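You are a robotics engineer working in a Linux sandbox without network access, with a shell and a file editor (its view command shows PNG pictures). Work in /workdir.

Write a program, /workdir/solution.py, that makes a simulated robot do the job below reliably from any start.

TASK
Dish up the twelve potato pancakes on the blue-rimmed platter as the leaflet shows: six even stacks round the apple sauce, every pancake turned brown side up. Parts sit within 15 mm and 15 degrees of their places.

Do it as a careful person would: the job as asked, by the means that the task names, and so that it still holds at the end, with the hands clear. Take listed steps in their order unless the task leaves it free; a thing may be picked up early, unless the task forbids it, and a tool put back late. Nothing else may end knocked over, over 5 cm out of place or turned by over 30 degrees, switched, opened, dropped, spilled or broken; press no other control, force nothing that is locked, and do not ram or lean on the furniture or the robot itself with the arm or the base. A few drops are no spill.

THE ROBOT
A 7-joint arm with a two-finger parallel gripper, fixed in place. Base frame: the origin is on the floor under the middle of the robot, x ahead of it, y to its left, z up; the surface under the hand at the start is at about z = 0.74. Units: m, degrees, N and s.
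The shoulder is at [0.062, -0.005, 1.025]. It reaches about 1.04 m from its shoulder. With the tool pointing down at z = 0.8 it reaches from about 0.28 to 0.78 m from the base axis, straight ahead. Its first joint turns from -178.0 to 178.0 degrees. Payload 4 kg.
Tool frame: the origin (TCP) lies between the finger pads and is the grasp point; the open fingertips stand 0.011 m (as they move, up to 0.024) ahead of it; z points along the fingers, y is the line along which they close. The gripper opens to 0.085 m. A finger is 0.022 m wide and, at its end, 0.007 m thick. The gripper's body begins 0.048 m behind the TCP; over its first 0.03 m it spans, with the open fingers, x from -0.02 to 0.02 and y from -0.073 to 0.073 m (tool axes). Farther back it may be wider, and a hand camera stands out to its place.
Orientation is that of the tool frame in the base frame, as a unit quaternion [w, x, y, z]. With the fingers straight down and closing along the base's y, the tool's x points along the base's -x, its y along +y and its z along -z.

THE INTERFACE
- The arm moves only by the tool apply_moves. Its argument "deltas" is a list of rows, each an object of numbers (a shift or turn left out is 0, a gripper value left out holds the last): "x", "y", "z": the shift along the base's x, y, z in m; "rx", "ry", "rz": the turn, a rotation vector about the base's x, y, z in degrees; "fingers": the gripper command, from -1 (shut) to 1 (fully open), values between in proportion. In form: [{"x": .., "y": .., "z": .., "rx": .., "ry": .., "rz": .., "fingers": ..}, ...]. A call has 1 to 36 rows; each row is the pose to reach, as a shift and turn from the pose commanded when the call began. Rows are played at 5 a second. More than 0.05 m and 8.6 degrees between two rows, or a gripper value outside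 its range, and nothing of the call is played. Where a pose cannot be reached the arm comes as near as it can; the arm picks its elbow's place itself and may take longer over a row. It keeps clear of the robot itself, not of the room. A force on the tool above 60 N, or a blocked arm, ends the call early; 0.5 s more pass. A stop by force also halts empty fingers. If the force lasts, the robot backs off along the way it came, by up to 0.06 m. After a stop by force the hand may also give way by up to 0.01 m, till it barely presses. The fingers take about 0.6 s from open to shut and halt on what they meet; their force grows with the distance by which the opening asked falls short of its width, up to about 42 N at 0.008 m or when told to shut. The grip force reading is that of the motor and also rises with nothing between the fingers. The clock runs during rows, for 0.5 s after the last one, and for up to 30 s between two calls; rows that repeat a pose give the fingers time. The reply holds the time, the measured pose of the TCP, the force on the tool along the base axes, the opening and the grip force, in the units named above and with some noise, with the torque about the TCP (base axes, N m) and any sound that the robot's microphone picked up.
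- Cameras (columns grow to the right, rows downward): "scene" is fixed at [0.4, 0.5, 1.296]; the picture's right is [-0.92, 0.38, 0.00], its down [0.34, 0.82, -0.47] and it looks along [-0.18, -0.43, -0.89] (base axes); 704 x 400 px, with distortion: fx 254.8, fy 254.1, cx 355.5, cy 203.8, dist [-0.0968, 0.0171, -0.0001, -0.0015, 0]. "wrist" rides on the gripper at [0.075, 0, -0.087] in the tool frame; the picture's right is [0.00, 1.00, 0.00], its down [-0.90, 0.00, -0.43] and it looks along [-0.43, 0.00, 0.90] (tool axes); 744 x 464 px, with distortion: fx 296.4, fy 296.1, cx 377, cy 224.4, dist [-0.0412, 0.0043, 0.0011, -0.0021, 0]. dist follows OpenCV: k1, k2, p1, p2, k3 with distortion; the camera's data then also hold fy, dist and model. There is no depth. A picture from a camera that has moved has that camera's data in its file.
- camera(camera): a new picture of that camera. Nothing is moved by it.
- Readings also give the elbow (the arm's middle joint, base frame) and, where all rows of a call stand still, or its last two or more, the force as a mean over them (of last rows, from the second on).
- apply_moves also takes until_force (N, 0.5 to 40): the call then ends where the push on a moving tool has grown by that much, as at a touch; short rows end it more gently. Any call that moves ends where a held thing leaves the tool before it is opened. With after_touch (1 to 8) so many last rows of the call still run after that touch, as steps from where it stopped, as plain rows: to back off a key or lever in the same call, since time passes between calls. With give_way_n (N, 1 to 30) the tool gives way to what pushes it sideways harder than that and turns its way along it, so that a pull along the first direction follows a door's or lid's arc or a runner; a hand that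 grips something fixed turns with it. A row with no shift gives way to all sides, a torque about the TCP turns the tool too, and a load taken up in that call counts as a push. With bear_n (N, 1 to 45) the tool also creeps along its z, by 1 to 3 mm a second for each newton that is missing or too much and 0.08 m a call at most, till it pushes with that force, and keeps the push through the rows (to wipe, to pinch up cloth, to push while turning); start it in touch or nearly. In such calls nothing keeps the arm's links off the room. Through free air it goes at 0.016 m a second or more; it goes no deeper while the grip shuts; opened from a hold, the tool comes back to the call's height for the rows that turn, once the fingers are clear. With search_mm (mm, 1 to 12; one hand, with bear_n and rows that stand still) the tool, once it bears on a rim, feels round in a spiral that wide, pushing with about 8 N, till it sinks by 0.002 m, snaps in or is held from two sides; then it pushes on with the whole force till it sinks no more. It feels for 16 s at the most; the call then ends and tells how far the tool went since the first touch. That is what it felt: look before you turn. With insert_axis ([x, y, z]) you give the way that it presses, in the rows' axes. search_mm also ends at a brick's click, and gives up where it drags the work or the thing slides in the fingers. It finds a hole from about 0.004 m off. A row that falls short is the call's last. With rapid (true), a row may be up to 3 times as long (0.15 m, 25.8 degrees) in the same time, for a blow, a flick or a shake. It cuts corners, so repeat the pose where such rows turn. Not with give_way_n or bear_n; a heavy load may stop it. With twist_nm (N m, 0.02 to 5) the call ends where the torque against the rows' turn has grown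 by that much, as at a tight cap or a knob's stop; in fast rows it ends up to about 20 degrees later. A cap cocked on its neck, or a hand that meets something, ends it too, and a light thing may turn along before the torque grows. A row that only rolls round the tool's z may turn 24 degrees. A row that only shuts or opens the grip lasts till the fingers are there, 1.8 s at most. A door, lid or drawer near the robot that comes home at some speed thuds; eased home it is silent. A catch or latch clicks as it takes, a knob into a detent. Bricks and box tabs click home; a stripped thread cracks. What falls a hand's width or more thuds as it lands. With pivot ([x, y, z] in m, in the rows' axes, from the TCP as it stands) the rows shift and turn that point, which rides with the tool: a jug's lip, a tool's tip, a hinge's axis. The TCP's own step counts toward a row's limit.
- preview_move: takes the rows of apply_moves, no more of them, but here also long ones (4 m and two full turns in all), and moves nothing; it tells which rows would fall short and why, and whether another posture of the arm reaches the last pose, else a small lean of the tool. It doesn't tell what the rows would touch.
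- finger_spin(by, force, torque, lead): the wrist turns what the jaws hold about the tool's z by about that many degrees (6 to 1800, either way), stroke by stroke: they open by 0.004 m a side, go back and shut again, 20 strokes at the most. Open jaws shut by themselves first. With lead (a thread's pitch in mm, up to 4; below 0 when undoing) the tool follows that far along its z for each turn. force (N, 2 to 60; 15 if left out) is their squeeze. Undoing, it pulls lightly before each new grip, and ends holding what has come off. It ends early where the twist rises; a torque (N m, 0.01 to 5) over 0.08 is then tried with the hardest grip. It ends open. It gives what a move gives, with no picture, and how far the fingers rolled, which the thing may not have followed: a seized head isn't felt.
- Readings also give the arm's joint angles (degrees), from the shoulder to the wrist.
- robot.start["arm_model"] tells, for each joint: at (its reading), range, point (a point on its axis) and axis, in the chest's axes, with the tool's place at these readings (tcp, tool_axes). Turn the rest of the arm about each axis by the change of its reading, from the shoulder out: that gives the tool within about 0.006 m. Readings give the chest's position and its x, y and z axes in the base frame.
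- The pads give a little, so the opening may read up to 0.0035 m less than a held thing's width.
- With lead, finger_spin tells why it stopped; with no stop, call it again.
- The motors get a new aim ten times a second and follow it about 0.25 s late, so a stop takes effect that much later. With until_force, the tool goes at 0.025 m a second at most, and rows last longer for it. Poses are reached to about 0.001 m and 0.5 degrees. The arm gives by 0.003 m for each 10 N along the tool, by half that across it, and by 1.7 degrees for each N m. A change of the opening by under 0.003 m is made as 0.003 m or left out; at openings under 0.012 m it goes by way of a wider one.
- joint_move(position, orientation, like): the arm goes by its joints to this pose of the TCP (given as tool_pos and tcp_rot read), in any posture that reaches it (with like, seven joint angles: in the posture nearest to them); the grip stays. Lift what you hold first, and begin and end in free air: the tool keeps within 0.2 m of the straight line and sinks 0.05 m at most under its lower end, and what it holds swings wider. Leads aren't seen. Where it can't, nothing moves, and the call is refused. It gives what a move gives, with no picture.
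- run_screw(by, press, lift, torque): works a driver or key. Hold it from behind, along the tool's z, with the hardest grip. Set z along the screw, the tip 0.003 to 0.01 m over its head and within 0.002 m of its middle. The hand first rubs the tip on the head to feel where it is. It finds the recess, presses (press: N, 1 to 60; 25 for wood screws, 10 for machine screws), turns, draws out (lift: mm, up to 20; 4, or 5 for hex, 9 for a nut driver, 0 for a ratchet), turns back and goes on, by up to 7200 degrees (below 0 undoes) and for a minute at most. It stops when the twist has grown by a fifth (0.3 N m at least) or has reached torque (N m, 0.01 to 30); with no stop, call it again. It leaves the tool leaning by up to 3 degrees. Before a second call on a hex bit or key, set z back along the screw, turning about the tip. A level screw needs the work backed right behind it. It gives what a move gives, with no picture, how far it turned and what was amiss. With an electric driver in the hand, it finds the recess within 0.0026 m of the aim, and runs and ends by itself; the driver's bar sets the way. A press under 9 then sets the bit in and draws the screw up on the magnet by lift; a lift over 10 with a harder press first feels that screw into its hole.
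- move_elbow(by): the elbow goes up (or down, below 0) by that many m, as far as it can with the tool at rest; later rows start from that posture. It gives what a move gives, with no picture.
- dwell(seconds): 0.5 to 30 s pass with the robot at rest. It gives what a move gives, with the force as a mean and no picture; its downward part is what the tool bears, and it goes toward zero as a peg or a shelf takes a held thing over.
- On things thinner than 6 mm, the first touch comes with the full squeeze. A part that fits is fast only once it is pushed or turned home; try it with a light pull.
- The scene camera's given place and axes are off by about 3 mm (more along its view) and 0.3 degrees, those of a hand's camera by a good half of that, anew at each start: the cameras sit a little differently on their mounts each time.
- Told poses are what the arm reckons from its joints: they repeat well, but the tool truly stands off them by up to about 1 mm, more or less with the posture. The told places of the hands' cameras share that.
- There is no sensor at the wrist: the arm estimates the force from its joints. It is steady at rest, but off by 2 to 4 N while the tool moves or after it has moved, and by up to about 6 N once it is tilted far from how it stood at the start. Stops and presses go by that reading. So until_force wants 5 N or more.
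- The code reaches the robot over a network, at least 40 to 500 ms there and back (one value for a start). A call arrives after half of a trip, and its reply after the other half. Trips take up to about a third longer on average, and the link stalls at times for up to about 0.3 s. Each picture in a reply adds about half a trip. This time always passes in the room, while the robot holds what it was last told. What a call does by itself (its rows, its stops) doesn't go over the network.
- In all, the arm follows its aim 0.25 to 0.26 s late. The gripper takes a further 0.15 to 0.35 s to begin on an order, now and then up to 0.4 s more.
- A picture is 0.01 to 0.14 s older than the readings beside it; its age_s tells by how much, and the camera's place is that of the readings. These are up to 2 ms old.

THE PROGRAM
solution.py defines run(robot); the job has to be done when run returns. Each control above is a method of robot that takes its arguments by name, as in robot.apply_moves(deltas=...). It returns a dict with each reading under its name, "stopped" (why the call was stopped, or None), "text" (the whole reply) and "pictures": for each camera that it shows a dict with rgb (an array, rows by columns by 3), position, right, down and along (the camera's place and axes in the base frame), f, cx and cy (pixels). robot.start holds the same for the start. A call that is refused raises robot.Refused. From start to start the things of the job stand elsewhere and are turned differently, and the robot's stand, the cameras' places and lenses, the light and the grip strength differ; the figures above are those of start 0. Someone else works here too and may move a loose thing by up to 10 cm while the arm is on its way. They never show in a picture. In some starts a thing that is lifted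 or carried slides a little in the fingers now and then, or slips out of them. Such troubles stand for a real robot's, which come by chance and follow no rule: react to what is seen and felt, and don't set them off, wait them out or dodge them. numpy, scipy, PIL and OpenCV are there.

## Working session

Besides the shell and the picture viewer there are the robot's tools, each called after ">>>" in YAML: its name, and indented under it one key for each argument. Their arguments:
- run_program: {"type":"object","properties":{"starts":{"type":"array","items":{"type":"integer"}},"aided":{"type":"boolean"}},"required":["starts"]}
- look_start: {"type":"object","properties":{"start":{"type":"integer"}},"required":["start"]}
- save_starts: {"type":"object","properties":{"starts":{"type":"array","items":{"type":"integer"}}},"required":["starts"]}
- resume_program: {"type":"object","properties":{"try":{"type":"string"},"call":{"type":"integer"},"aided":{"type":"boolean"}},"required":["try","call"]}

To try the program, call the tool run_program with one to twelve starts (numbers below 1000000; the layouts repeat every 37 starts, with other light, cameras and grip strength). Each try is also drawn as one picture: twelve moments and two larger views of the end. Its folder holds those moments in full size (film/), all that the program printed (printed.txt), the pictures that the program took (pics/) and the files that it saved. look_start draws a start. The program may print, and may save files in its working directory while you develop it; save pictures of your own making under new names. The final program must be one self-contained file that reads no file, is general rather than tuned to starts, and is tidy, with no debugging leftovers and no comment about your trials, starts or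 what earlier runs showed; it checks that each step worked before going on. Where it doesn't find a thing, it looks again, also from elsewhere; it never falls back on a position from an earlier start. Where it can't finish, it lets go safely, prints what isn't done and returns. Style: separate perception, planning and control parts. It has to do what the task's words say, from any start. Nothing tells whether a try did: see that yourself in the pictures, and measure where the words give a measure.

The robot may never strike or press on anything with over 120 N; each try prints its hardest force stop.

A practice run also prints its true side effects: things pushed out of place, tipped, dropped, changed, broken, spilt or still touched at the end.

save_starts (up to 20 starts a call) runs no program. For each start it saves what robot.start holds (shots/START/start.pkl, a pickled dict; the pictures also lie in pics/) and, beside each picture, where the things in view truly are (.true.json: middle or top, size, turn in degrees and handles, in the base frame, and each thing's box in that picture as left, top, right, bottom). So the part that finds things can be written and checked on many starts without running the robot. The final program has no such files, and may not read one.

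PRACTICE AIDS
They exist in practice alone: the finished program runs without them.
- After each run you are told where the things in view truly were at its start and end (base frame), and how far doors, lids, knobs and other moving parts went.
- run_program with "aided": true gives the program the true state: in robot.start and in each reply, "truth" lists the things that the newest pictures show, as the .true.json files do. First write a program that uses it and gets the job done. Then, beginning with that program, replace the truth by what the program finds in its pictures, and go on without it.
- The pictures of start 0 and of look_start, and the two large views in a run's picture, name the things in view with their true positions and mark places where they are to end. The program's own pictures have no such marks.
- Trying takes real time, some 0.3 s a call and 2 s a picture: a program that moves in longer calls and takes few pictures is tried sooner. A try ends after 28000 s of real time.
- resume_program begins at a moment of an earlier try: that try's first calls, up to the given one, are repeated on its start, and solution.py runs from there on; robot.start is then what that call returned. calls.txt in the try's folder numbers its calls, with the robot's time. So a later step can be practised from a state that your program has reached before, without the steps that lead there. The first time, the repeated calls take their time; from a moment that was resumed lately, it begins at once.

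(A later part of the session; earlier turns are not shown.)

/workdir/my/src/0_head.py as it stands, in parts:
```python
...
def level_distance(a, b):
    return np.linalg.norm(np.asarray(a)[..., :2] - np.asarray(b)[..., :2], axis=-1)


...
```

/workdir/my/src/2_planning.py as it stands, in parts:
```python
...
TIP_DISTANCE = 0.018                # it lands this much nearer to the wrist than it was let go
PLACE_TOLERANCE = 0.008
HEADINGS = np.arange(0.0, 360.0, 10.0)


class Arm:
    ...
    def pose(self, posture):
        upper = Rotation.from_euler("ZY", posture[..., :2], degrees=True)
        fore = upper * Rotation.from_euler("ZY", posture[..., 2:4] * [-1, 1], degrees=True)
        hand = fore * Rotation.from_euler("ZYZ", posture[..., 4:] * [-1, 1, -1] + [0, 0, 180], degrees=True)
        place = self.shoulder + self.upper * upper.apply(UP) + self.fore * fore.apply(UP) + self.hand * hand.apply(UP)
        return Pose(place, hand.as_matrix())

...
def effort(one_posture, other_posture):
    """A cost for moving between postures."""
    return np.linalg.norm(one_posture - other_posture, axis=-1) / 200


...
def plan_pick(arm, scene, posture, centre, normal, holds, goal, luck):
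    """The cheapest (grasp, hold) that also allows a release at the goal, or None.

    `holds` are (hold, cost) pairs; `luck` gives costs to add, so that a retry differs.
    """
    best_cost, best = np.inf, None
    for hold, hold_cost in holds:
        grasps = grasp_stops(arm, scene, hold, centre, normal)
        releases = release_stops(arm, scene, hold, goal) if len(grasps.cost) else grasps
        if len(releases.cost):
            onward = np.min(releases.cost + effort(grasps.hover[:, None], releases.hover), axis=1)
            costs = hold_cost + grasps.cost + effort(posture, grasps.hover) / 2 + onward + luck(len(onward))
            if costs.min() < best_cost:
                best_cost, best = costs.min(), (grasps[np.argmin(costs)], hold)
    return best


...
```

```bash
    rest = scene.without(cake)
    level = [(cake_hold(tilt, depth), (tilt / 30) ** 2 + shallow) for tilt in np.arange(-50.0, 51.0, 10.0)
             for depth, shallow in ((0.0045, 0.0), (0.002, 2.0))]
    steep = [(cake_hold(tilt, 0.0047), 0.0) for tilt in (-60.0, -50.0, -45.0, 50.0, 55.0, 60.0)]
    brown = cake.normal if cake.brown_up else -cake.normal
    slots, spots = open_slots(rest, cake.centre), free_rack_spots(rest, cake.centre)
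    ways = [(brown, level, slots), (brown, level, replace(spots, wires=None)),
            (-brown, steep, spots), (-brown, level, replace(spots, wires=None))]
    for normal, holds, goal in ways:
        if normal[2] > -0.3 and len(goal.places):
            pick = plan_pick(arm, rest, posture, cake.centre, normal, holds, goal, luck)
            if pick:
                return (*pick, goal)
    return None


def plan_release(arm, scene, posture, hold, goal):
    """The cheapest stop at which to let go, from a little higher if the hand needs that."""
    for gap in (RELEASE_GAP, 0.004, 0.007) if len(goal.places) else ():
        stops = release_stops(arm, scene, hold, goal, gap)
        if len(stops.cost):
            return stops[np.argmin(stops.cost + effort(posture, stops.hover))]
    raise Setback("no way to put the load down")


def slot_places(scene):
    """Where the six stacks belong; two lie on the leaflet's left-to-right line, as it shows."""
    outward = heading_of(scene.platter) if scene.leaflet is None else scene.leaflet.heading
    return scene.platter + RING_RADIUS * bearing(outward + 90 + 360 / STACKS * np.arange(STACKS))


def is_served(scene, cake):
    return (cake.brown_up and cake.tilt < 8 and cake.layers <= LAYERS
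            and level_distance(slot_places(scene), cake.centre).min() < PLACE_TOLERANCE)


def cup_is_served(scene):
    return scene.cup is not None and level_distance(scene.cup, scene.platter) < PLACE_TOLERANCE


def open_slots(scene, near):
    """The two nearest open places of the lowest layer that is not complete."""
    places = []
    for slot in slot_places(scene):
        there = [cake for cake in scene.pancakes if level_distance(cake.centre, slot) < 2 * CAKE_RADIUS + 0.004]
        if not there:
            places.append((0, slot))
        elif len(there) == 1 and is_served(scene, there[0]):
            places.append((there[0].layers, at_height((slot + there[0].centre) / 2, slot[2])))
        else:
            places.append((0, None))
    layer = min(layers for layers, _ in places)
    places = [place + (layer + 0.5) * CAKE_THICKNESS * UP for layers, place in places
              if layers == layer < LAYERS and place is not None and cup_is_served(scene)]
    return Goal(np.array(sorted(places, key=lambda place: level_distance(place, near))[:2]), on_platter=True)


def free_rack_spots(scene, near):
    """Up to two roomy places on each rack, well inside its frame."""
    places, wires = [], []
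    local = np.mgrid[-0.09:0.091:0.01, -0.04:0.041:0.01].reshape(2, -1).T
    for rack in scene.racks:
        spots = (rack.centre + local @ bearing(rack.heading + np.array([0.0, 90.0]))
                 + (RACK_TOP - TABLE + CAKE_THICKNESS / 2) * UP)
        room = np.min([level_distance(spots, cake.centre) for cake in scene.pancakes]
                      + [np.full(len(spots), 0.11)], axis=0)
        merit = np.where(room > 0.075, room - 0.1 * level_distance(spots, near) - 0.2 * np.abs(local[:, 1]), -np.inf)
        for _ in range(2):
            if np.isfinite(merit.max()):
                places.append(spots[np.argmax(merit)])
                wires.append(rack.heading + 90)
                merit[level_distance(spots, places[-1]) < 0.06] = -np.inf
    return Goal(np.array(places), on_platter=False, wires=np.array(wires))


def next_pancake(scene, failures):
    """Strays on or against the platter come first, then brown sides, then pale ones; None if all are served."""
    def rank(cake):
        distance = level_distance(cake.centre, scene.platter)
        return failures(cake.centre), distance > PLATTER_RADIUS + CAKE_RADIUS, not cake.brown_up, distance

    return min((cake for cake in scene.pancakes if not is_served(scene, cake)), key=rank, default=None)


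def plan_look(arm, scene, posture, target, distance, sight=-UP, baseline=0.0):
    """A posture for a picture of `target` along about `sight`, with room to go `baseline` to the right."""
    headings, tilts = np.meshgrid(heading_of(target - arm.shoulder) + np.arange(-60, 61, 15), np.arange(-15, 66, 5))
    axes = hand_axes(headings.ravel(), tilts.ravel())
    sights = axes @ unit(np.array([-0.27, 0.0, 1.0]))
    middle = Pose(target - distance * sights - axes @ CAMERA_IN_TOOL, axes)
    ends = [middle.shifted(side * baseline / 2 * axes[..., 1]) for side in (-1, 1)]
    first, last = (arm.postures(end) for end in ends)
    body = np.vstack(hand_points(FULL_OPENING))
    clear = np.minimum(*(gaps_to_things(scene, end, body).min(axis=0) for end in ends)) > 0.04
    cost = (arm.strain(first) + arm.strain(last) + effort(first, last) + effort(posture, first)
            + np.tile(np.where(clear, (angle_between(sights, sight) / 15) ** 2, np.inf), 2))
    if not np.isfinite(cost.min()):
        raise Setback("no pose to look from")
    return first[np.argmin(cost)]


def plan_route(arm, scene, start, end, hold, depth=0):
    """Postures to pass so that moves by the joints keep clear of things, and keep a load low and off the sauce."""
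    share = np.linspace(0, 1, 25)[:, None]
    postures = start + share * (end - start)
    path = arm.pose(postures)
    first, last = path.place[[0, -1]] - arm.shoulder
    radii = np.interp(share, [0, 1], np.linalg.norm([first[:2], last[:2]], axis=1))
    arc = arm.shoulder + radii * bearing(np.interp(share[:, 0], [0, 1], [heading_of(first), heading_of(last)]))
    arc[:, 2] += np.interp(share[:, 0], [0, 1], [first[2], last[2]])
    points = np.vstack([*hand_points(FULL_OPENING, 0.053), *([hold.rim()] if hold else [])])
    gaps = gaps_to_things(scene, path, points).min(axis=0)
    faults = [min(0.022, gaps[0] - 0.004, gaps[-1] - 0.004) - gaps,
              np.linalg.norm(path.place - arc, axis=1) - (0.05 if hold else 0.12),
              min(path.place[[0, -1], 2]) - path.place[:, 2] - 0.035]
    if hold and scene.cup is not None:
        to_cup = level_distance(path.place, scene.cup)
        faults.append(min(0.062, to_cup[0] - 0.005, to_cup[-1] - 0.005) - to_cup)
    fault = np.max(faults, axis=0)
    if fault.max() <= 0:
        return [end]
    if depth == 4:
        raise Setback("no clear way for the arm")
    worst = np.clip(np.argmax(fault), 6, 18)
    place = arc[worst]
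    if hold and scene.cup is not None and level_distance(place, scene.cup) < 0.09:
        place = at_height(scene.cup[:2] + 0.09 * unit(place[:2] - scene.cup[:2]), place[2])
    for step in range(25):
        via = arm.brought_to(postures[worst], place + step * 0.008 * UP - max(step - 4, 0) * 0.008 * unit(place * [1, 1, 0]))
        if gaps_to_things(scene, arm.pose(via[None]), points).min() > 0.032:
            break
    return (plan_route(arm, scene, start, via, hold, depth + 1)
            + plan_route(arm, scene, via, end, hold, depth + 1))
EOF
cat > my/src/3_control.py <<'EOF'

# ============================================================================
# Control
# ============================================================================

TOUCH_FORCE = 6.0
SOFT_GRIP = (2.8, 5.8)      # N: enough to carry a pancake, well short of denting it
HOLDING_FORCE = 1.2


class Hand:
    """Moves the arm and the fingers, and checks from the readings that they did as told."""

    def __init__(self, robot):
        self.robot = robot
        self.reading = robot.start
        self.opening_asked = FULL_OPENING
        self.hold = None

    @property
    def pose(self):
        axes = Rotation.from_quat(np.roll(self.reading["tcp_rot"], -1)).as_matrix()
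        return Pose(np.array(self.reading["tool_pos"], float), axes)

    @property
    def posture(self):
        return np.array(self.reading["joint angles"], float)

    def picture(self):
        picture = self.robot.camera(camera="wrist")["pictures"]["wrist"]
        return View(picture, self.pose, self.reading["opening"])

    def _call(self, control, **arguments):
        try:
            self.reading = control(**arguments)
        except self.robot.Refused as refusal:
            raise Setback(f"the robot refused a move: {refusal}") from refusal
        if self.hold and self.reading["grasp_force"] < HOLDING_FORCE:
            self.hold = None
            raise Setback("the load slipped out of the fingers")

    def _miss(self, goal):
        """How far the tool is from `goal`; a degree counts as a millimetre."""
        turn = Rotation.from_matrix(goal.axes @ self.pose.axes.T).magnitude()
        return max(np.linalg.norm(goal.place - self.pose.place), np.degrees(turn) / 1000)

    def _play(self, goal, shares, **options):
        """Go the given shares of the straight way to `goal`, one per row."""
        turn = Rotation.from_matrix(goal.axes @ self.pose.axes.T).as_rotvec(degrees=True)
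        way = np.r_[goal.place - self.pose.place, turn]
        rows = [dict(zip(("x", "y", "z", "rx", "ry", "rz"), map(float, share * way))) for share in shares]
        self._call(self.robot.apply_moves, deltas=rows, **options)

    def slide(self, goal, stride=0.02, tolerance=0.006):
        """Go straight to `goal`, starting and stopping gently."""
        for _ in range(4):
            turn = np.degrees(Rotation.from_matrix(goal.axes @ self.pose.axes.T).magnitude())
            rows = 2 + int(max(np.linalg.norm(goal.place - self.pose.place) / stride, turn / 4.0))
            shares = (1 - np.cos(np.pi * np.arange(1, rows + 1) / rows)) / 2
            self._play(goal, [*shares[:35], shares[:35][-1]])
            if self._miss(goal) < tolerance:
                return
        raise Setback("the arm fell short of a pose")

    def swing(self, posture, goal):
        """Go by the joints to `posture`, whose pose is `goal`."""
        orientation = np.roll(Rotation.from_matrix(goal.axes).as_quat(), 1)
        for _ in range(3):
            self._call(self.robot.joint_move, position=goal.place.tolist(),
                       orientation=orientation.tolist(), like=posture.tolist())
            if self._miss(goal) < 0.008:
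                return
        raise Setback("the arm fell short of a posture")

    def lower(self, goal, creep=0.006):
        """Go down to `goal`, the last part at a creep, or till a touch; give the distance left."""
        left = np.linalg.norm(goal.place - self.pose.place)
        for _ in range(3):
            remaining = np.r_[np.arange(left - 0.005, creep, -0.005), np.arange(min(creep, left), 0, -0.0015), 0, 0]
            self._play(goal, (1 - remaining / max(left, 1e-6))[:36], until_force=TOUCH_FORCE)
            before, left = left, np.linalg.norm(goal.place - self.pose.place)
            if left < 0.0015 or (self.reading["stopped"] and (left < creep or before - left < 0.004)):
                break
        return left

    def rise(self, z):
        if self.pose.place[2] < z - 0.003:
            self.slide(Pose(at_height(self.pose.place, z), self.pose.axes), stride=0.012)

    def set_opening(self, opening):
        self.opening_asked = opening
        self._call(self.robot.apply_moves, deltas=[{"fingers": 2 * opening / FULL_OPENING - 1}] * 4)

    def release(self, opening):
        self.hold = None
        self.set_opening(opening)
        if self.reading["opening"] < opening - 0.003:
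            self.set_opening(opening)

    def grip(self, hold):
        """Close on the cup firmly, or on a pancake with a force that leaves no dent."""
        opening = CUP_GRIP_OPENING if hold.is_cup else CAKE_GRIP_OPENING
        low, high = (8.0, np.inf) if hold.is_cup else SOFT_GRIP
        force = np.inf
        for _ in range(7):
            self.set_opening(opening)
            before, force = force, self.reading["grasp_force"]
            if abs(force - before) > 0.6:
                continue
            if low <= force <= high:
                self.hold = hold
                return
            if force < 0.5 and opening < 0.05:
                break
            opening, force = opening + (0.0031 if force > high else -0.0031), np.inf
        raise Setback("the fingers got no proper grip")
EOF
cat > my/src/4_job.py <<'EOF'

# ============================================================================
# The job
# ============================================================================

MOST_STEPS = 60
MOST_FAILURES_AT_A_PLACE = 5
MOST_SEARCHES = 4


class Job:
    """Looks, decides on one step from what it sees, does it, and looks again."""

    def __init__(self, robot):
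        self.hand = Hand(robot)
        self.arm = Arm(robot.start)
        self.scene = Scene()
        self.start_views = [View(picture, self.hand.pose) if name == "wrist" else View(picture)
                            for name, picture in robot.start["pictures"].items()]
        self.failed_at = []
        self.working_at = None
        self.searches = 0
        self.chance = np.random.default_rng(0)

    # ---- moving ----

    def travel(self, posture):
        for via in plan_route(self.arm, self.scene, self.hand.posture, posture, self.hand.hold):
            self.hand.swing(via, self.arm.pose(via))

    def hover_over(self, stop):
        if self.hand.hold and self.hand.hold.is_cup:
            self.hand.slide(self.arm.pose(stop.hover), stride=0.015)
        else:
            self.travel(stop.hover)

    def rise_from(self, stop):
        self.hand.rise(self.arm.pose(stop.hover).place[2])

    # ---- looking ----

    def view_of(self, target, distance):
        self.travel(plan_look(self.arm, self.scene, self.hand.posture, target, distance))
        return self.hand.picture()

    def view_pair(self, target, distance):
        """Two pictures from places side by side; after failures here, from a slant."""
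        slant = 0.4 * bearing(self.chance.uniform(0, 360)) * (self.failures(target) > 1)
        self.travel(plan_look(self.arm, self.scene, self.hand.posture, target, distance, unit(slant - UP), 0.12))
        first = self.hand.picture()
        self.hand.slide(self.hand.pose.shifted(0.12 * self.hand.pose.axes[:, 1]), tolerance=0.03)
        return [first, self.hand.picture()]

    def locate_platter(self):
        """From the first pictures if they show it; else look round till it is seen."""
        views, self.start_views = self.start_views, []
        for heading in (None, 15.0, 55.0, -25.0, -60.0):
            if heading is not None:
                views = [self.view_of(at_height(0.58 * bearing(heading), TABLE), 0.48)]
            for view in views:
                platter = find_platter([view], [0.5, 0.0], 0.55)
                if platter is not None:
                    return platter
        raise Setback("the platter is not to be seen")

    def survey(self):
        """Look over the whole table and believe only what is seen; each search looks from elsewhere."""
        self.hand.release(FULL_OPENING)
        scene = self.scene
        if scene.platter is None:
            scene.platter = self.locate_platter()
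        outward = heading_of(scene.platter - self.arm.shoulder) if scene.leaflet is None else scene.leaflet.heading
        aims = np.array([(0.0, -0.3), (0.12, -0.15), (0.12, 0.15), (0.0, 0.3)])
        if self.searches:
            aims = np.vstack([aims, (-0.1, 0.2), (-0.1, -0.2)]) + self.chance.uniform(-0.08, 0.08, (6, 2))
        views = [self.view_of(scene.platter + aim @ bearing(outward + np.array([0.0, 90.0])), 0.44) for aim in aims]
        scene.platter = find_platter(views, scene.platter, 0.2)
        if scene.platter is None:
            raise Setback("the platter is not where it was")
        scene.leaflet = scene.leaflet or find_leaflet(views, scene.platter)
        scene.racks = []
        for _ in range(2):
            rack = find_rack(views, scene.platter, 0.45, [scene.platter] + [rack.centre for rack in scene.racks])
            scene.racks += [rack] if rack else []
        scene.pancakes, scene.cup = find_food(views, scene.platter, 0.6 if self.searches else 0.52, scene)
        if scene.cup is not None and scene.on_platter(scene.cup):
            self.inspect_platter()

    def update(self, views, near, reach):
        """Replace what is believed round `near` by what the views show there."""
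        scene = self.scene

        def in_plain_view(place):
            return level_distance(place, near) < reach and min(view.shows(place) for view in views) > 0.7

        found, cup = find_food(views, near, reach + 0.02, scene)
        found = [cake for cake in found if max(view.shows(cake.centre) for view in views) > 0.7]
        scene.pancakes = found + [old for old in scene.pancakes if not in_plain_view(old.centre)
                                  and all(level_distance(old.centre, cake.centre) > 0.04 for cake in found)]
        if cup is not None or (scene.cup is not None and in_plain_view(scene.cup)):
            scene.cup = cup

    def inspect_platter(self):
        views = self.view_pair(self.scene.platter + 0.02 * unit(self.scene.platter * [1, 1, 0]), 0.3)
        platter = find_platter(views, self.scene.platter, 0.12)
        if platter is None:
            raise Setback("the platter is not where it was")
        self.scene.platter = platter
        self.update(views, platter, PLATTER_RADIUS)

    def follow_platter(self, view, goal):
        """Whether the platter has been moved; if so, shift the goal and what lies on it along."""
        scene = self.scene
        platter = find_platter([view], scene.platter, 0.12)
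        if platter is not None and level_distance(platter, scene.platter) < 0.006:
            return False
        self.hand.rise(TABLE + 0.19)
        platter = find_platter([self.hand.picture()], scene.platter, 0.15)
        if platter is None:
            raise Setback("the platter is not where it was")
        shift = platter - scene.platter
        for cake in scene.pancakes:
            cake.centre = cake.centre + shift * scene.on_platter(cake.centre)
        if scene.cup is not None:
            scene.cup = scene.cup + shift * scene.on_platter(scene.cup)
        scene.platter, goal.places = platter, goal.places + shift
        return True

    # ---- handling ----

    def failures(self, place):
        return sum(level_distance(place, other) < 0.03 for other in self.failed_at)

    def luck(self, count):
        return self.chance.uniform(0, 1.5 * self.failures(self.working_at), count)

    def pick(self, thing, grasp, hold):
        """Take the pancake or the cup; give how it then looks in the hand."""
        self.hand.set_opening(APPROACH_OPENING)
        self.hover_over(grasp)
        if not lies_as_believed(self.hand.picture(), thing):
            raise Setback("the thing to take is not where it was seen")
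        if self.hand.lower(grasp.pose, creep=0.003) > 0.003:
            raise Setback("the fingers met something on their way down")
        self.hand.grip(hold)
        self.scene = self.scene.without(thing)
        look = None if hold.is_cup else fit_in_hand(self.hand.picture(), self.hand.pose, hold)
        self.rise_from(grasp)
        return look

    def put_down(self, goal, first_look=None):
        """Carry the load to the goal and let go; allow for its sliding and for a moved platter."""
        hand, hold = self.hand, self.hand.hold
        for _ in range(4):
            stop = plan_release(self.arm, self.scene, hand.posture, hand.hold, goal)
            self.hover_over(stop)
            view = hand.picture()
            if goal.on_platter and self.follow_platter(view, goal):
                continue
            look = None if first_look is None else fit_in_hand(view, hand.pose, hold)
            if look is None:
                break
            seen = slid(hold, look - first_look)
            if np.linalg.norm(seen.centre - hand.hold.centre) < 0.0025 and abs(seen.tilt - hand.hold.tilt) < 6:
                break
            hand.hold = seen
        if level_distance(hand.pose.place, stop.pose.place) > 0.008:
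            raise Setback("the hand is not over the goal")
        press = RELEASE_GAP + 0.001 if hold.is_cup else 0.0
        if hand.lower(stop.pose.shifted(-press * UP)) > 0.012:
            raise Setback("the load met something on its way down")
        place = min(goal.places, key=lambda place: level_distance(place, stop.pose.place))
        hand.release(RELEASE_OPENING if goal.on_platter else APPROACH_OPENING + 0.004)
        self.rise_from(stop)
        if hold.is_cup:
            self.scene.cup = place
        else:
            self.scene.pancakes.append(Pancake(place, UP))

    def move_cup(self):
        self.working_at = self.scene.cup
        self.update(self.view_pair(self.scene.cup, 0.26), self.scene.cup, 0.13)
        if self.scene.cup is None:
            raise Setback("the cup is not where it was seen")
        if not cup_is_served(self.scene):
            self.carry_out(self.scene.cup, plan_cup(self.arm, self.scene, self.hand.posture, self.luck))

    def move_pancake(self, believed):
        self.working_at = believed.centre
        self.update(self.view_pair(believed.centre, 0.25), believed.centre, 0.13)
        cake = min(self.scene.pancakes, key=lambda cake: level_distance(cake.centre, believed.centre), default=None)
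        if cake is None or level_distance(cake.centre, believed.centre) > 0.04:
            raise Setback("a pancake is not where it was seen")
        if not is_served(self.scene, cake):
            self.carry_out(cake, plan_pancake(self.arm, self.scene, self.hand.posture, cake, self.luck))

    def carry_out(self, thing, plan):
        if plan is None:
            raise Setback("no way to take hold")
        grasp, hold, goal = plan
        self.put_down(goal, self.pick(thing, grasp, hold))
        self.hand.release(FULL_OPENING)
        if goal.on_platter:
            self.inspect_platter()

    def free_hand(self):
        """Put down safely whatever is held, and lift the open hand clear."""
        hand = self.hand
        try:
            if hand.hold:
                hand.rise(CARRY_HEIGHT + 0.01)
                spots = free_rack_spots(self.scene, hand.pose.place)
                lift = (CUP_HEIGHT - CAKE_THICKNESS) / 2 * hand.hold.is_cup
                self.put_down(Goal(spots.places.reshape(-1, 3) + lift * UP, on_platter=False))
        except Setback:
            if hand.hold:
                lowest = hand.pose.to_base(hand.hold.rim())[:, 2].min()
                hand.lower(hand.pose.shifted((TABLE - lowest) * UP), creep=0.03)
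        hand.release(max(hand.opening_asked, RELEASE_OPENING))
        hand.rise(CARRY_HEIGHT + 0.04)

    # ---- deciding ----

    def undone(self):
        """What is not yet as the leaflet shows, in words."""
        scene = self.scene
        if scene.platter is None:
            return ["the platter was not found"]
        served = sum(cake.layers for cake in scene.pancakes if is_served(scene, cake))
        missing = [] if cup_is_served(scene) else ["the apple sauce is not in the middle of the platter"]
        if served != STACKS * LAYERS:
            missing.append(f"{served} of {STACKS * LAYERS} pancakes are in their places, brown side up")
        return missing

    def step(self):
        """Do the next thing that needs doing; False if nothing more can be tried."""
        scene = self.scene
        cake = next_pancake(scene, self.failures)
        if cake and self.failures(cake.centre) >= MOST_FAILURES_AT_A_PLACE:
            cake = None
        cup_waits = scene.cup is not None and not cup_is_served(scene)
        setting_unknown = self.searches < 2 and (scene.leaflet is None or len(scene.racks) < 2)
        if setting_unknown or scene.cup is None or not (cake or cup_waits):
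            if self.searches == MOST_SEARCHES:
                return False
            self.searches += 1
            self.survey()
        elif cup_waits and not (cake and level_distance(cake.centre, scene.platter) < CUP_RADIUS + CAKE_RADIUS + 0.01):
            if self.failures(scene.cup) >= MOST_FAILURES_AT_A_PLACE:
                return False
            self.move_cup()
        else:
            self.move_pancake(cake)
        return True

    def run(self):
        in_doubt = True
        for _ in range(MOST_STEPS):
            self.working_at = None
            try:
                if in_doubt:
                    self.free_hand()
                    self.survey()
                    in_doubt = False
                if not self.undone() or not self.step():
                    break
            except Setback as setback:
                print(f"Looking again, because {setback}.")
                self.failed_at += [] if self.working_at is None else [self.working_at]
                in_doubt = True
        with suppress(Setback):
            self.free_hand()
        undone = self.undone()
        print("Not done: " + "; ".join(undone) + "." if undone else "Done: six stacks round the apple sauce.")


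def run(robot):
    Job(robot).run()
EOF
python3 - <<'EOF'
h=open('/workdir/my/src/0_head.py').read()
h=h.replace("from dataclasses import dataclass, field, replace\n","from contextlib import suppress\nfrom dataclasses import dataclass, field, replace\nfrom functools import cache\n")
h=h.replace('''        return level_distance(point, self.platter) < PLATTER_FLAT_RADIUS
''','''        return level_distance(point, self.platter) < PLATTER_FLAT_RADIUS

    def without(self, thing):
        """The scene once the cup, a pancake or the top of a stack has been taken away."""
        if not isinstance(thing, Pancake):
            return replace(self, cup=None)
        rest = [cake for cake in self.pancakes if cake is not thing]
        if thing.layers > 1:
            rest.append(Pancake(thing.centre - CAKE_THICKNESS * UP, UP, layers=thing.layers - 1))
        return replace(self, pancakes=rest)
''')
open('/workdir/my/src/0_head.py','w').write(h)
EOF
cat > my/dev.py <<'EOF'


# ---- development wrapper ----
import pickle, time, traceback, sys
np.set_printoptions(precision=1, suppress=True, linewidth=250)
_log = open('log.txt', 'w', buffering=1); _rec = []; _T = {'t': [], 'time': 0, 'n': 0}
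def L(*a): print('%d %.0fs' % (_T['n'], _T['time']), *a, file=_log)
def _near(name, c):
    T = [t for t in _T['t'] if name in t['name']]
    return min(T, key=lambda t: np.linalg.norm(np.subtract(t['centre'], c))) if T else None
class _Spy:
    def __init__(s, r): s.r = r; s.start = r.start; s.Refused = r.Refused; s.last = r.start
    def __getattr__(s, name):
        def f(**k):
            try: o = getattr(s.r, name)(**k)
            except s.r.Refused as e:
                L('REFUSED', name, e, k); raise
            _T['n'] += 1
            if name == 'camera':
                _T['t'] = o.get('truth', []); c = dict(o['pictures']['wrist']); c.pop('rgb')
                _rec.append(dict(n=_T['n'], cam=c, truth=_T['t'], reading={a: b for a, b in s.last.items() if a not in ('pictures', 'truth')}, caller=[x.name for x in traceback.extract_stack()[-6:-1]]))
            else:
                s.last = o; _T['time'] = o['time_s']
                extra = ''
                if name == 'joint_move': extra = 'dq %.0f err %s' % (np.abs(np.subtract(o['joint angles'], k['like'])).max(), 1000 * np.subtract(o['tool_pos'], k['position']))
                L('  .', traceback.extract_stack()[-3].name if traceback.extract_stack()[-3].name != '_play' else traceback.extract_stack()[-4].name, o['tool_pos'], np.rint(o['joint angles']).astype(int), 'F', o['force'], 'op', o['opening'], o['grasp_force'], extra, o['stopped'] or '')
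            return o
        return f
def _wrap(name, show):
    g = globals(); f = g[name]
    def w(*a, **k):
        t = time.time(); r = f(*a, **k); L(name, show(r, *a), '(%.1fs)' % (time.time() - t)); return r
    g[name] = w
def _cake(c):
    t = _near('fried', c.centre)
    return '\n      %s L%d %s tilt %.0f mis %.2f' % (1000 * c.centre, c.layers, 'B' if c.brown_up else 'P', c.tilt, c.misfit) + (' err %s tilt %s' % (1000 * (c.centre - t['centre']), t['tilt']) if t else '')
def _err(name, c):
    if c is None: return None
    t = _near(name, c); return '%s err %s' % (1000 * c, 1000 * (c - t['centre'])[:2] if t else '')
def _plan(r, *a): return None if r is None else 'hd %.0f tilt %.0f holdtilt %.0f cost %.1f %s %s' % (heading_of(r[0].pose.axes[:, 1]) + 90, np.degrees(np.arccos(-r[0].pose.axes[2, 2])), r[1].tilt, r[0].cost, 'platter' if r[2].on_platter else 'TURN' if r[2].wires is not None else 'PARK', 1000 * r[0].pose.place)
def _inhand(r, view, tool, hold):
    c = tool.place + tool.axes @ hold.centre; t = _near('fried', c)
    return '%s' % (None if r is None else r * [1000, 1000, 1]) + (' true %s tilt %s' % (1000 * (t['centre'] - c) @ tool.axes, t['tilt']) if t else '')
_wrap('find_food', lambda r, *a: 'cup %s' % _err('sauce cup', r[1]) + ''.join(map(_cake, r[0])))
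_wrap('find_platter', lambda r, *a: _err('round platter', r)); _wrap('find_rack', lambda r, *a: r and _err('rack', r.centre)); _wrap('find_leaflet', lambda r, *a: r and '%s %.0f' % (1000 * r.centre, r.heading))
_wrap('plan_cup', _plan); _wrap('plan_pancake', _plan); _wrap('lies_as_believed', lambda r, *a: r); _wrap('fit_in_hand', _inhand)
_wrap('plan_release', lambda r, *a: 'hd %.0f cost %.1f %s' % (heading_of(r.pose.axes[:, 1]) + 90, r.cost, 1000 * r.pose.place))
_print = print
def print(*a, **k):
    if 'file' not in k: L('SAY', *a)
    _print(*a, **k)
def run(robot):
    job = Job(_Spy(robot))
    try: job.run()
    except Exception: L(traceback.format_exc()); print(traceback.format_exc()[-600:])
    finally: pickle.dump(_rec, open('rec.pkl', 'wb'))
    T = _T['t']; P = [t for t in T if t['name'] == 'round platter']
    if P:
        p = np.array(P[0]['centre']); lf = job.scene.leaflet.heading if job.scene.leaflet else 0
        slots = p + 0.0805 * bearing(round(lf / 45) * 45 + 90 + 60 * np.arange(6.0))
        C = [t for t in T if 'fried' in t['name']]
        print('EVAL n', len(C), 'worst mm %.0f' % max([0] + [1000 * level_distance(slots, np.array(t['centre'])).min() for t in C]), 'tilts', max([0] + [t['tilt'] for t in C]), 'z', sorted({round(t['centre'][2], 3) for t in C}), 'cup', [round(1000 * level_distance(p, np.array(t['centre']))) for t in T if 'sauce cup' in t['name']], 'time', _T['time'])
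EOF
cat > my/build.sh <<'EOF'
#!/bin/bash
cd /workdir; cat my/src/[0-4]_*.py > my/final.py
if [ "$1" = dev ]; then cat my/final.py my/dev.py > solution.py; else cp my/final.py solution.py; fi
EOF
chmod +x my/build.sh; my/build.sh dev; wc -l my/final.py
cat > my/tplan.py <<'EOF'
import sys,time,pickle,json; sys.path.insert(0,'/workdir/my')
from data import load
exec(open('my/final.py').read())
np.set_printoptions(precision=1,suppress=True,linewidth=200)
D=load()
def mk(e): return View(e['cam'],Pose(e['p'],e['R']),e['opening'])
for k in map(int,sys.argv[1:]):
    d=D[k]; st=pickle.load(open(f'shots/{k}/start.pkl','rb')); arm=Arm(st); q=np.array(st['joint angles'])
    print(k,1000*(arm.pose(q).place-st['tool_pos']), arm.pose(q).axes.ravel())
    V=[mk(e) for e in d['log']]; sc=Scene(); sc.platter=find_platter(V[:3],[0.45,0.1],0.5)
    for i in range(2): sc.racks.append(find_rack(V[:3],sc.platter,0.45,[sc.platter]+[r.centre for r in sc.racks]))
    sc.leaflet=find_leaflet(V,sc.platter); sc.pancakes,_=find_food(V[:3],sc.platter,0.52,sc)
    sc.cup=np.array([t['centre'] for t in d['all'] if 'sauce cup' in t['name']][0]); luck=lambda n:0
    def go(q2,hold=None):
        global q
        r=plan_route(arm,sc,q,q2,hold); q=q2; return len(r)
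    def do(thing,plan,t0):
        global sc
        g,h,goal=plan; n1=go(g.hover); sc=sc.without(thing); r=plan_release(arm,sc,q,h,goal); n2=go(r.hover,h)
        assert np.abs(arm.pose(r.hover).axes-r.pose.axes).max()<1e-6
        place=min(goal.places,key=lambda p:level_distance(p,r.pose.place))
        print('  ',1000*g.pose.place,'tilt',h.tilt,'cost %.1f %.1f'%(g.cost,r.cost),g.hover.round(),r.hover.round(),'pl' if goal.on_platter else 'TURN' if goal.wires is not None else 'park',n1,n2,'%.1fs'%(time.time()-t0))
        if h.is_cup: sc.cup=place
        else:
            sc.pancakes=[c for c in sc.pancakes if level_distance(c.centre,place)>0.02]+[Pancake(place,UP,layers=1+(goal.on_platter and place[2]>0.76))]
    go(plan_look(arm,sc,q,sc.cup,0.26,-UP,0.12)); t0=time.time()
    do(sc.cup,plan_cup(arm,sc,q,luck),t0)
    for i in range(20):
        go(plan_look(arm,sc,q,sc.platter,0.3,-UP,0.12))
        c=next_pancake(sc,lambda p:0)
        if c is None: break
        go(plan_look(arm,sc,q,c.centre,0.25,-UP,0.12)); t0=time.time()
        do(c,plan_pancake(arm,sc,q,c,luck),t0)
EOF
python3 my/tplan.py 0 22
```

```text
1386 my/final.py
0 [-6.5 -0.8  3.2] [-1.  0.  0.  0.  1. -0. -0. -0. -1.]
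   [712.9 252.1 775.9] tilt 10.0 cost 0.4 0.3 [20. 57.  0. 53. -4. 60. 22.] [ 19.  34.   0. 103. -13.  37.  61.] pl 1 1 0.1s
   [633.5 126.9 782. ] tilt -10.0 cost 1.3 1.8 [ 16.  44.   0.  82.  10.  48. 128.] [21. 38.  0. 95. 14. 44. 99.] pl 1 1 0.4s
   [325.3 360.1 780.4] tilt 0.0 cost 2.5 1.8 [ 54.  34.   0. 103.   0.  43. 126.] [ 34.  36.   0.  98.   0.  46. 106.] pl 1 1 0.4s
   [744.9 164.  778.8] tilt 40.0 cost 1.3 3.3 [21. 60.  0. 49. 19. 65. -9.] [  45.   66.    0.   47.   27.   97. -139.] pl 1 1 0.1s
   [200.7 349.7 782. ] tilt -10.0 cost 2.5 1.9 [ 66.  32.   0. 107.  -4.  50. -13.] [ 27.  36.   0. 100.  -1.  54.  -6.] pl 1 1 0.5s
   [ 671.3 -103.5  784.5] tilt 10.0 cost 1.3 1.4 [ -9.  46.   0.  77.   3.  47. -13.] [ 23.  40.   0.  90.   3.  40. -15.] pl 1 1 0.4s
   [278.4 545.7 775.4] tilt 10.0 cost 1.5 2.5 [77. 53.  0. 65. 19. 70. 47.] [ 10.  29.   0. 113. -16.  33.  73.] pl 1 3 0.3s
   [812.  -64.6 764.9] tilt 20.0 cost 2.4 1.7 [ -1.  60.   0.  50.  12.  53. -35.] [  28.   40.    0.   95.   27.   48. -107.] pl 1 1 0.4s
   [579.4 -18.8 781.2] tilt -50.0 cost 2.7 0.7 [-26.  57.   0.  77. -45.  78. -41.] [  33.   68.    0.   64.   68.   75. -130.] TURN 1 4 0.2s
   [721.4  96.9 782. ] tilt 10.0 cost 2.3 1.9 [ 10.  53.   0.  63.   4.  55. -22.] [22. 40.  0. 91.  1. 39. -2.] pl 1 1 0.4s
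   [275.5 292.6 781.9] tilt -45.0 cost 2.8 1.0 [ 41.  53.   0.  82. -15.  88. -15.] [  34.   71.    0.   63.   72.   78. -133.] TURN 1 4 0.2s
   [722.1  98.4 782. ] tilt 10.0 cost 2.3 1.8 [ 12.  55.   0.  58.   9.  61. -56.] [  35.   48.    0.   74.    9.   64. -129.] pl 1 1 0.5s
   [388.4 425.3 781.9] tilt -45.0 cost 2.6 1.0 [ 31.  58.   0.  69. -39.  81. -45.] [  34.   71.    0.   63.   72.   78. -133.] TURN 1 4 0.2s
   [724.6  96.4 780.4] tilt 0.0 cost 2.5 1.8 [  8.  61.   0.  44.   0.  74. -28.] [ 28.  30.   0. 111.   0.  39. -18.] pl 1 2 0.4s
   [701.8  -6.8 781.9] tilt -45.0 cost 2.6 0.9 [18. 50.  0. 90. 69. 45. 59.] [ 24.  63.   0.  86. 114. -80. -30.] TURN 1 2 0.2s
   [360.3 446.  782. ] tilt 10.0 cost 2.2 2.0 [ 62.  42.   0.  87.  13.  51. -90.] [  41.   36.    0.   99.   14.   46. -101.] pl 1 1 0.5s
   [264.3 409.7 779.3] tilt 60.0 cost 3.0 0.6 [ 30.  54.   0. 101. 120. -71. -25.] [85. 57.  0. 81. 49. 78. 38.] TURN 2 4 0.2s
   [329.9 431.3 782. ] tilt 10.0 cost 2.3 2.2 [ 53.  37.   0.  97. -13.  41.  67.] [ 10.  29.   0. 113. -16.  33.  73.] pl 1 2 0.3s
22 [ 3.7  0.5 -1.2] [-1.  0.  0.  0.  1. -0. -0. -0. -1.]
   [ 634. -148.  776.] tilt 0.0 cost 0.2 0.3 [-14.  49.   0.  70.   0.  61.  14.] [ -8.  31.   0. 110.   0.  40.  18.] pl 1 1 0.1s
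   [475.7 198.3 780.4] tilt 0.0 cost 2.4 1.9 [ 26.  35.   0. 101.   0.  44.  94.] [  4.  31.   0. 110.   0.  40.  86.] pl 1 1 0.3s
   [ 609.  -278.7  775.3] tilt 20.0 cost 0.6 1.9 [-25.  57.   0.  53.   3.  76.  23.] [-32.  37.   0. 102. -24.  52. 128.] pl 1 1 0.3s
   [584.2 265.8 780.4] tilt 0.0 cost 2.3 1.8 [27. 49.  0. 72.  0. 60. 13.] [-2. 37.  0. 96.  0. 47. 12.] pl 1 1 0.4s
   [ 336.3 -421.3  777.6] tilt -20.0 cost 1.7 2.0 [-58.  56.   0.  62.  -3.  86. 122.] [ -9.  36.   0. 103.   8.  60.  15.] pl 1 1 0.4s
   [414.4 323.6 782. ] tilt -10.0 cost 2.3 2.2 [ 39.  42.   0.  87.  -6.  60. -26.] [-13.  44.   0.  82.  -3.  63. -15.] pl 1 1 0.4s
   [ 566.8 -437.   774. ] tilt -20.0 cost 0.8 2.7 [-42.  62.   0.  42.  -2.  78. 131.] [ -9.  35.   0. 105.  -8.  59. -16.] pl 1 3 0.2s
   [ 468.  -473.6  762.4] tilt 0.0 cost 2.3 1.7 [-49.  54.   0.  61.   0.  66. -21.] [-11.  38.   0.  95.   0.  47. -19.] pl 1 1 0.5s
   [ 352.2 -275.   781.2] tilt -50.0 cost 2.7 0.6 [-73.  49.   0. 100. -43.  70. -27.] [ -2.  57.   0. 100. -99. -65.  26.] TURN 1 4 0.2s
   [ 535.  -300.7  782. ] tilt 10.0 cost 2.2 1.8 [-38.  44.   0.  82. -12.  52.  85.] [-26.  34.   0. 104. -14.  45. 115.] pl 1 1 0.4s
   [566.4 169.5 781.2] tilt -50.0 cost 2.8 0.6 [ -5.  58.   0.  74. -45.  79. -43.] [  -3.   60.    0.   89. -110.  -72.   33.] TURN 1 4 0.2s
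   [ 537.5 -298.6  780.4] tilt 0.0 cost 2.2 1.8 [-32.  46.   0.  78.   0.  56.  52.] [-2. 37.  0. 96.  0. 47. 42.] pl 1 1 0.4s
   [383.3 224.7 781.2] tilt -50.0 cost 2.7 0.6 [ 65.  48.   0. 101.  42.  71.  27.] [ -9.  56.   0. 102.  99. -66. -24.] TURN 1 4 0.2s
   [567.3 206.6 782. ] tilt 10.0 cost 2.2 1.8 [ 28.  43.   0.  85.  13.  51. -86.] [  11.   31.    0.  110.   16.   40. -104.] pl 1 1 0.4s
   [ 440.3 -365.1  781.2] tilt -50.0 cost 2.7 0.7 [-69.  55.   0.  83. -50.  72. -42.] [ -5.  56.   0. 104. -95. -64.  23.] TURN 1 4 0.2s
   [ 519.9 -316.7  782. ] tilt -10.0 cost 2.2 2.0 [-30.  48.   0.  73.  10.  64.  55.] [-12.  30.   0. 112.   5.  47.  18.] pl 1 1 0.4s
   [491.  291.9 781.2] tilt -50.0 cost 2.7 0.7 [60. 54.  0. 84. 49. 72. 41.] [ -6.  55.   0. 108.  95. -64. -20.] TURN 1 4 0.1s
   [543.3 231.5 784.5] tilt -10.0 cost 1.3 1.5 [ 21.  45.   0.  79. -10.  61. -55.] [ -6.  29.   0. 114.  -6.  46. -20.] pl 1 1 0.3s
```

```bash
cd /workdir && python3 - <<'EOF'
p=open('my/src/2_planning.py').read()
p=p.replace("((0.0045, 0.0), (0.002, 2.0))","((0.0045, 0.0), (0.002, 3.0))")
p=p.replace('''            onward = np.min(releases.cost + effort(grasps.hover[:, None], releases.hover), axis=1)
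''','''            onward = np.min(releases.cost + CARRY_COST * level_distance(releases.pose.place, centre)
                            + effort(grasps.hover[:, None], releases.hover), axis=1)
''')
p=p.replace('''            return stops[np.argmin(stops.cost + effort(posture, stops.hover))]
''','''            way = level_distance(stops.pose.place, arm.pose(posture).place)
            return stops[np.argmin(stops.cost + CARRY_COST * way + effort(posture, stops.hover))]
''')
p=p.replace("PLACE_TOLERANCE = 0.008\n","PLACE_TOLERANCE = 0.008\nCARRY_COST = 8.0                    # for each m that a thing is carried\n")
open('my/src/2_planning.py','w').write(p)
EOF
my/build.sh dev; python3 my/tplan.py 22 26 | grep -E "TURN|park|Error|Setback"
```

```text
   [ 352.2 -275.   781.2] tilt -50.0 cost 2.7 0.8 [-73.  49.   0. 100. -43.  70. -27.] [  -5.   53.    0.  116. -110.  -67.   11.] TURN 1 4 0.2s
   [566.4 169.5 781.2] tilt -50.0 cost 2.8 0.6 [ -5.  58.   0.  74. -45.  79. -43.] [ -9.  56.   0. 102.  99. -66. -24.] TURN 1 5 0.2s
   [391.9 212.3 781.9] tilt -45.0 cost 2.6 0.8 [  5.  46.   0. 101. -39.  68. -29.] [  75.   58.    0.  106. -120.  -77.   15.] TURN 1 4 0.2s
   [ 440.3 -365.1  781.2] tilt -50.0 cost 2.7 0.8 [-69.  55.   0.  83. -50.  72. -42.] [  -6.   57.    0.   98. -113.  -72.   26.] TURN 1 4 0.2s
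   [491.  291.9 781.2] tilt -50.0 cost 2.7 0.7 [60. 54.  0. 84. 49. 72. 41.] [ -4.  56.   0. 100. 113. -71. -24.] TURN 1 4 0.2s
   [591.3  47.3 781.2] tilt -50.0 cost 2.7 0.7 [-21.  49.   0.  99. -65.  58. -39.] [ 34.  55.   0. 106. -93. -63.  21.] TURN 1 4 0.2s
Traceback (most recent call last):
  File "/workdir/my/tplan.py", line 33, in <module>
    do(c,plan_pancake(arm,sc,q,c,luck),t0)
    ~~^^^^^^^^^^^^^^^^^^^^^^^^^^^^^^^^^^^^
  File "/workdir/my/tplan.py", line 19, in do
    g,h,goal=plan; n1=go(g.hover); sc=sc.without(thing); r=plan_release(arm,sc,q,h,goal); n2=go(r.hover,h)
                                                                                             ~~^^^^^^^^^^^
  File "/workdir/my/tplan.py", line 16, in go
    r=plan_route(arm,sc,q,q2,hold); q=q2; return len(r)
  File "<string>", line 994, in plan_route
  File "<string>", line 994, in plan_route
  File "<string>", line 994, in plan_route
  [Previous line repeated 1 more time]
  File "<string>", line 985, in plan_route
Setback: no clear way for the arm
```

>>> run_program:
  starts: [0]
  aided: true

```text
start 0: the program ran to its end; ended at 413 s after 220 calls; force stops 0; side effects: none; picture: runs/008_start0/film.png
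truly, at the start (base frame, m): round platter middle [0.501, 0.201, 0.748], turned -47.0 degrees; apple sauce cup middle [0.714, 0.253, 0.76], turned -38.0 degrees; fried potato pancake middle [0.197, 0.349, 0.764], turned -39.0 degrees; fried potato pancake middle [0.266, 0.292, 0.764], turned 8.0 degrees; fried potato pancake middle [0.253, 0.418, 0.764], turned 55.0 degrees; fried potato pancake middle [0.323, 0.362, 0.764], turned 102.0 degrees; fried potato pancake middle [0.28, 0.546, 0.758], turned 100.0 degrees; fried potato pancake middle [0.38, 0.432, 0.764], turned -164.0 degrees; fried potato pancake middle [0.579, -0.01, 0.764], turned -124.0 degrees; fried potato pancake middle [0.669, -0.102, 0.764], turned 72.0 degrees; fried potato pancake middle [0.635, 0.127, 0.763], turned 56.0 degrees; fried potato pancake middle [0.706, -0.011, 0.764], turned 17.0 degrees; fried potato pancake middle [0.742, 0.159, 0.76], turned 62.0 degrees; fried potato pancake middle [0.813, -0.064, 0.746], turned -36.0 degrees; draining rack middle [0.675, 0.021, 0.749], turned -46.0 degrees
truly, at the end (base frame, m): round platter middle [0.501, 0.201, 0.748], turned -47.0 degrees; apple sauce cup middle [0.502, 0.2, 0.766], turned 2.0 degrees; fried potato pancake middle [0.227, 0.344, 0.764], turned -40.0 degrees; fried potato pancake middle [0.266, 0.292, 0.764], turned 8.0 degrees; fried potato pancake middle [0.253, 0.418, 0.764], turned 55.0 degrees; fried potato pancake middle [0.453, 0.265, 0.752], turned 61.0 degrees; fried potato pancake middle [0.28, 0.546, 0.758], turned 100.0 degrees; fried potato pancake middle [0.38, 0.432, 0.764], turned -164.0 degrees; fried potato pancake middle [0.579, -0.01, 0.764], turned -124.0 degrees; fried potato pancake middle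 [0.669, -0.102, 0.764], turned 72.0 degrees; fried potato pancake middle [0.549, 0.136, 0.752], turned 37.0 degrees; fried potato pancake middle [0.706, -0.011, 0.764], turned 17.0 degrees; fried potato pancake middle [0.583, 0.21, 0.752], turned 55.0 degrees; fried potato pancake middle [0.813, -0.064, 0.746], turned -36.0 degrees; draining rack middle [0.675, 0.021, 0.749], turned -46.0 degrees
Looking again, because the platter is not where it was.
Looking again, because no pose to look from.
Looking again, because the fingers met something on their way down.
Looking again, because the cup is not where it was seen.
Not done: the apple sauce is not in the middle of the platter; 3 of 12 pancakes are in their places, brown side up.
EVAL n 12 worst mm 332 tilts 180 z [0.746, 0.752, 0.758, 0.764] cup [1] time 412.7
```

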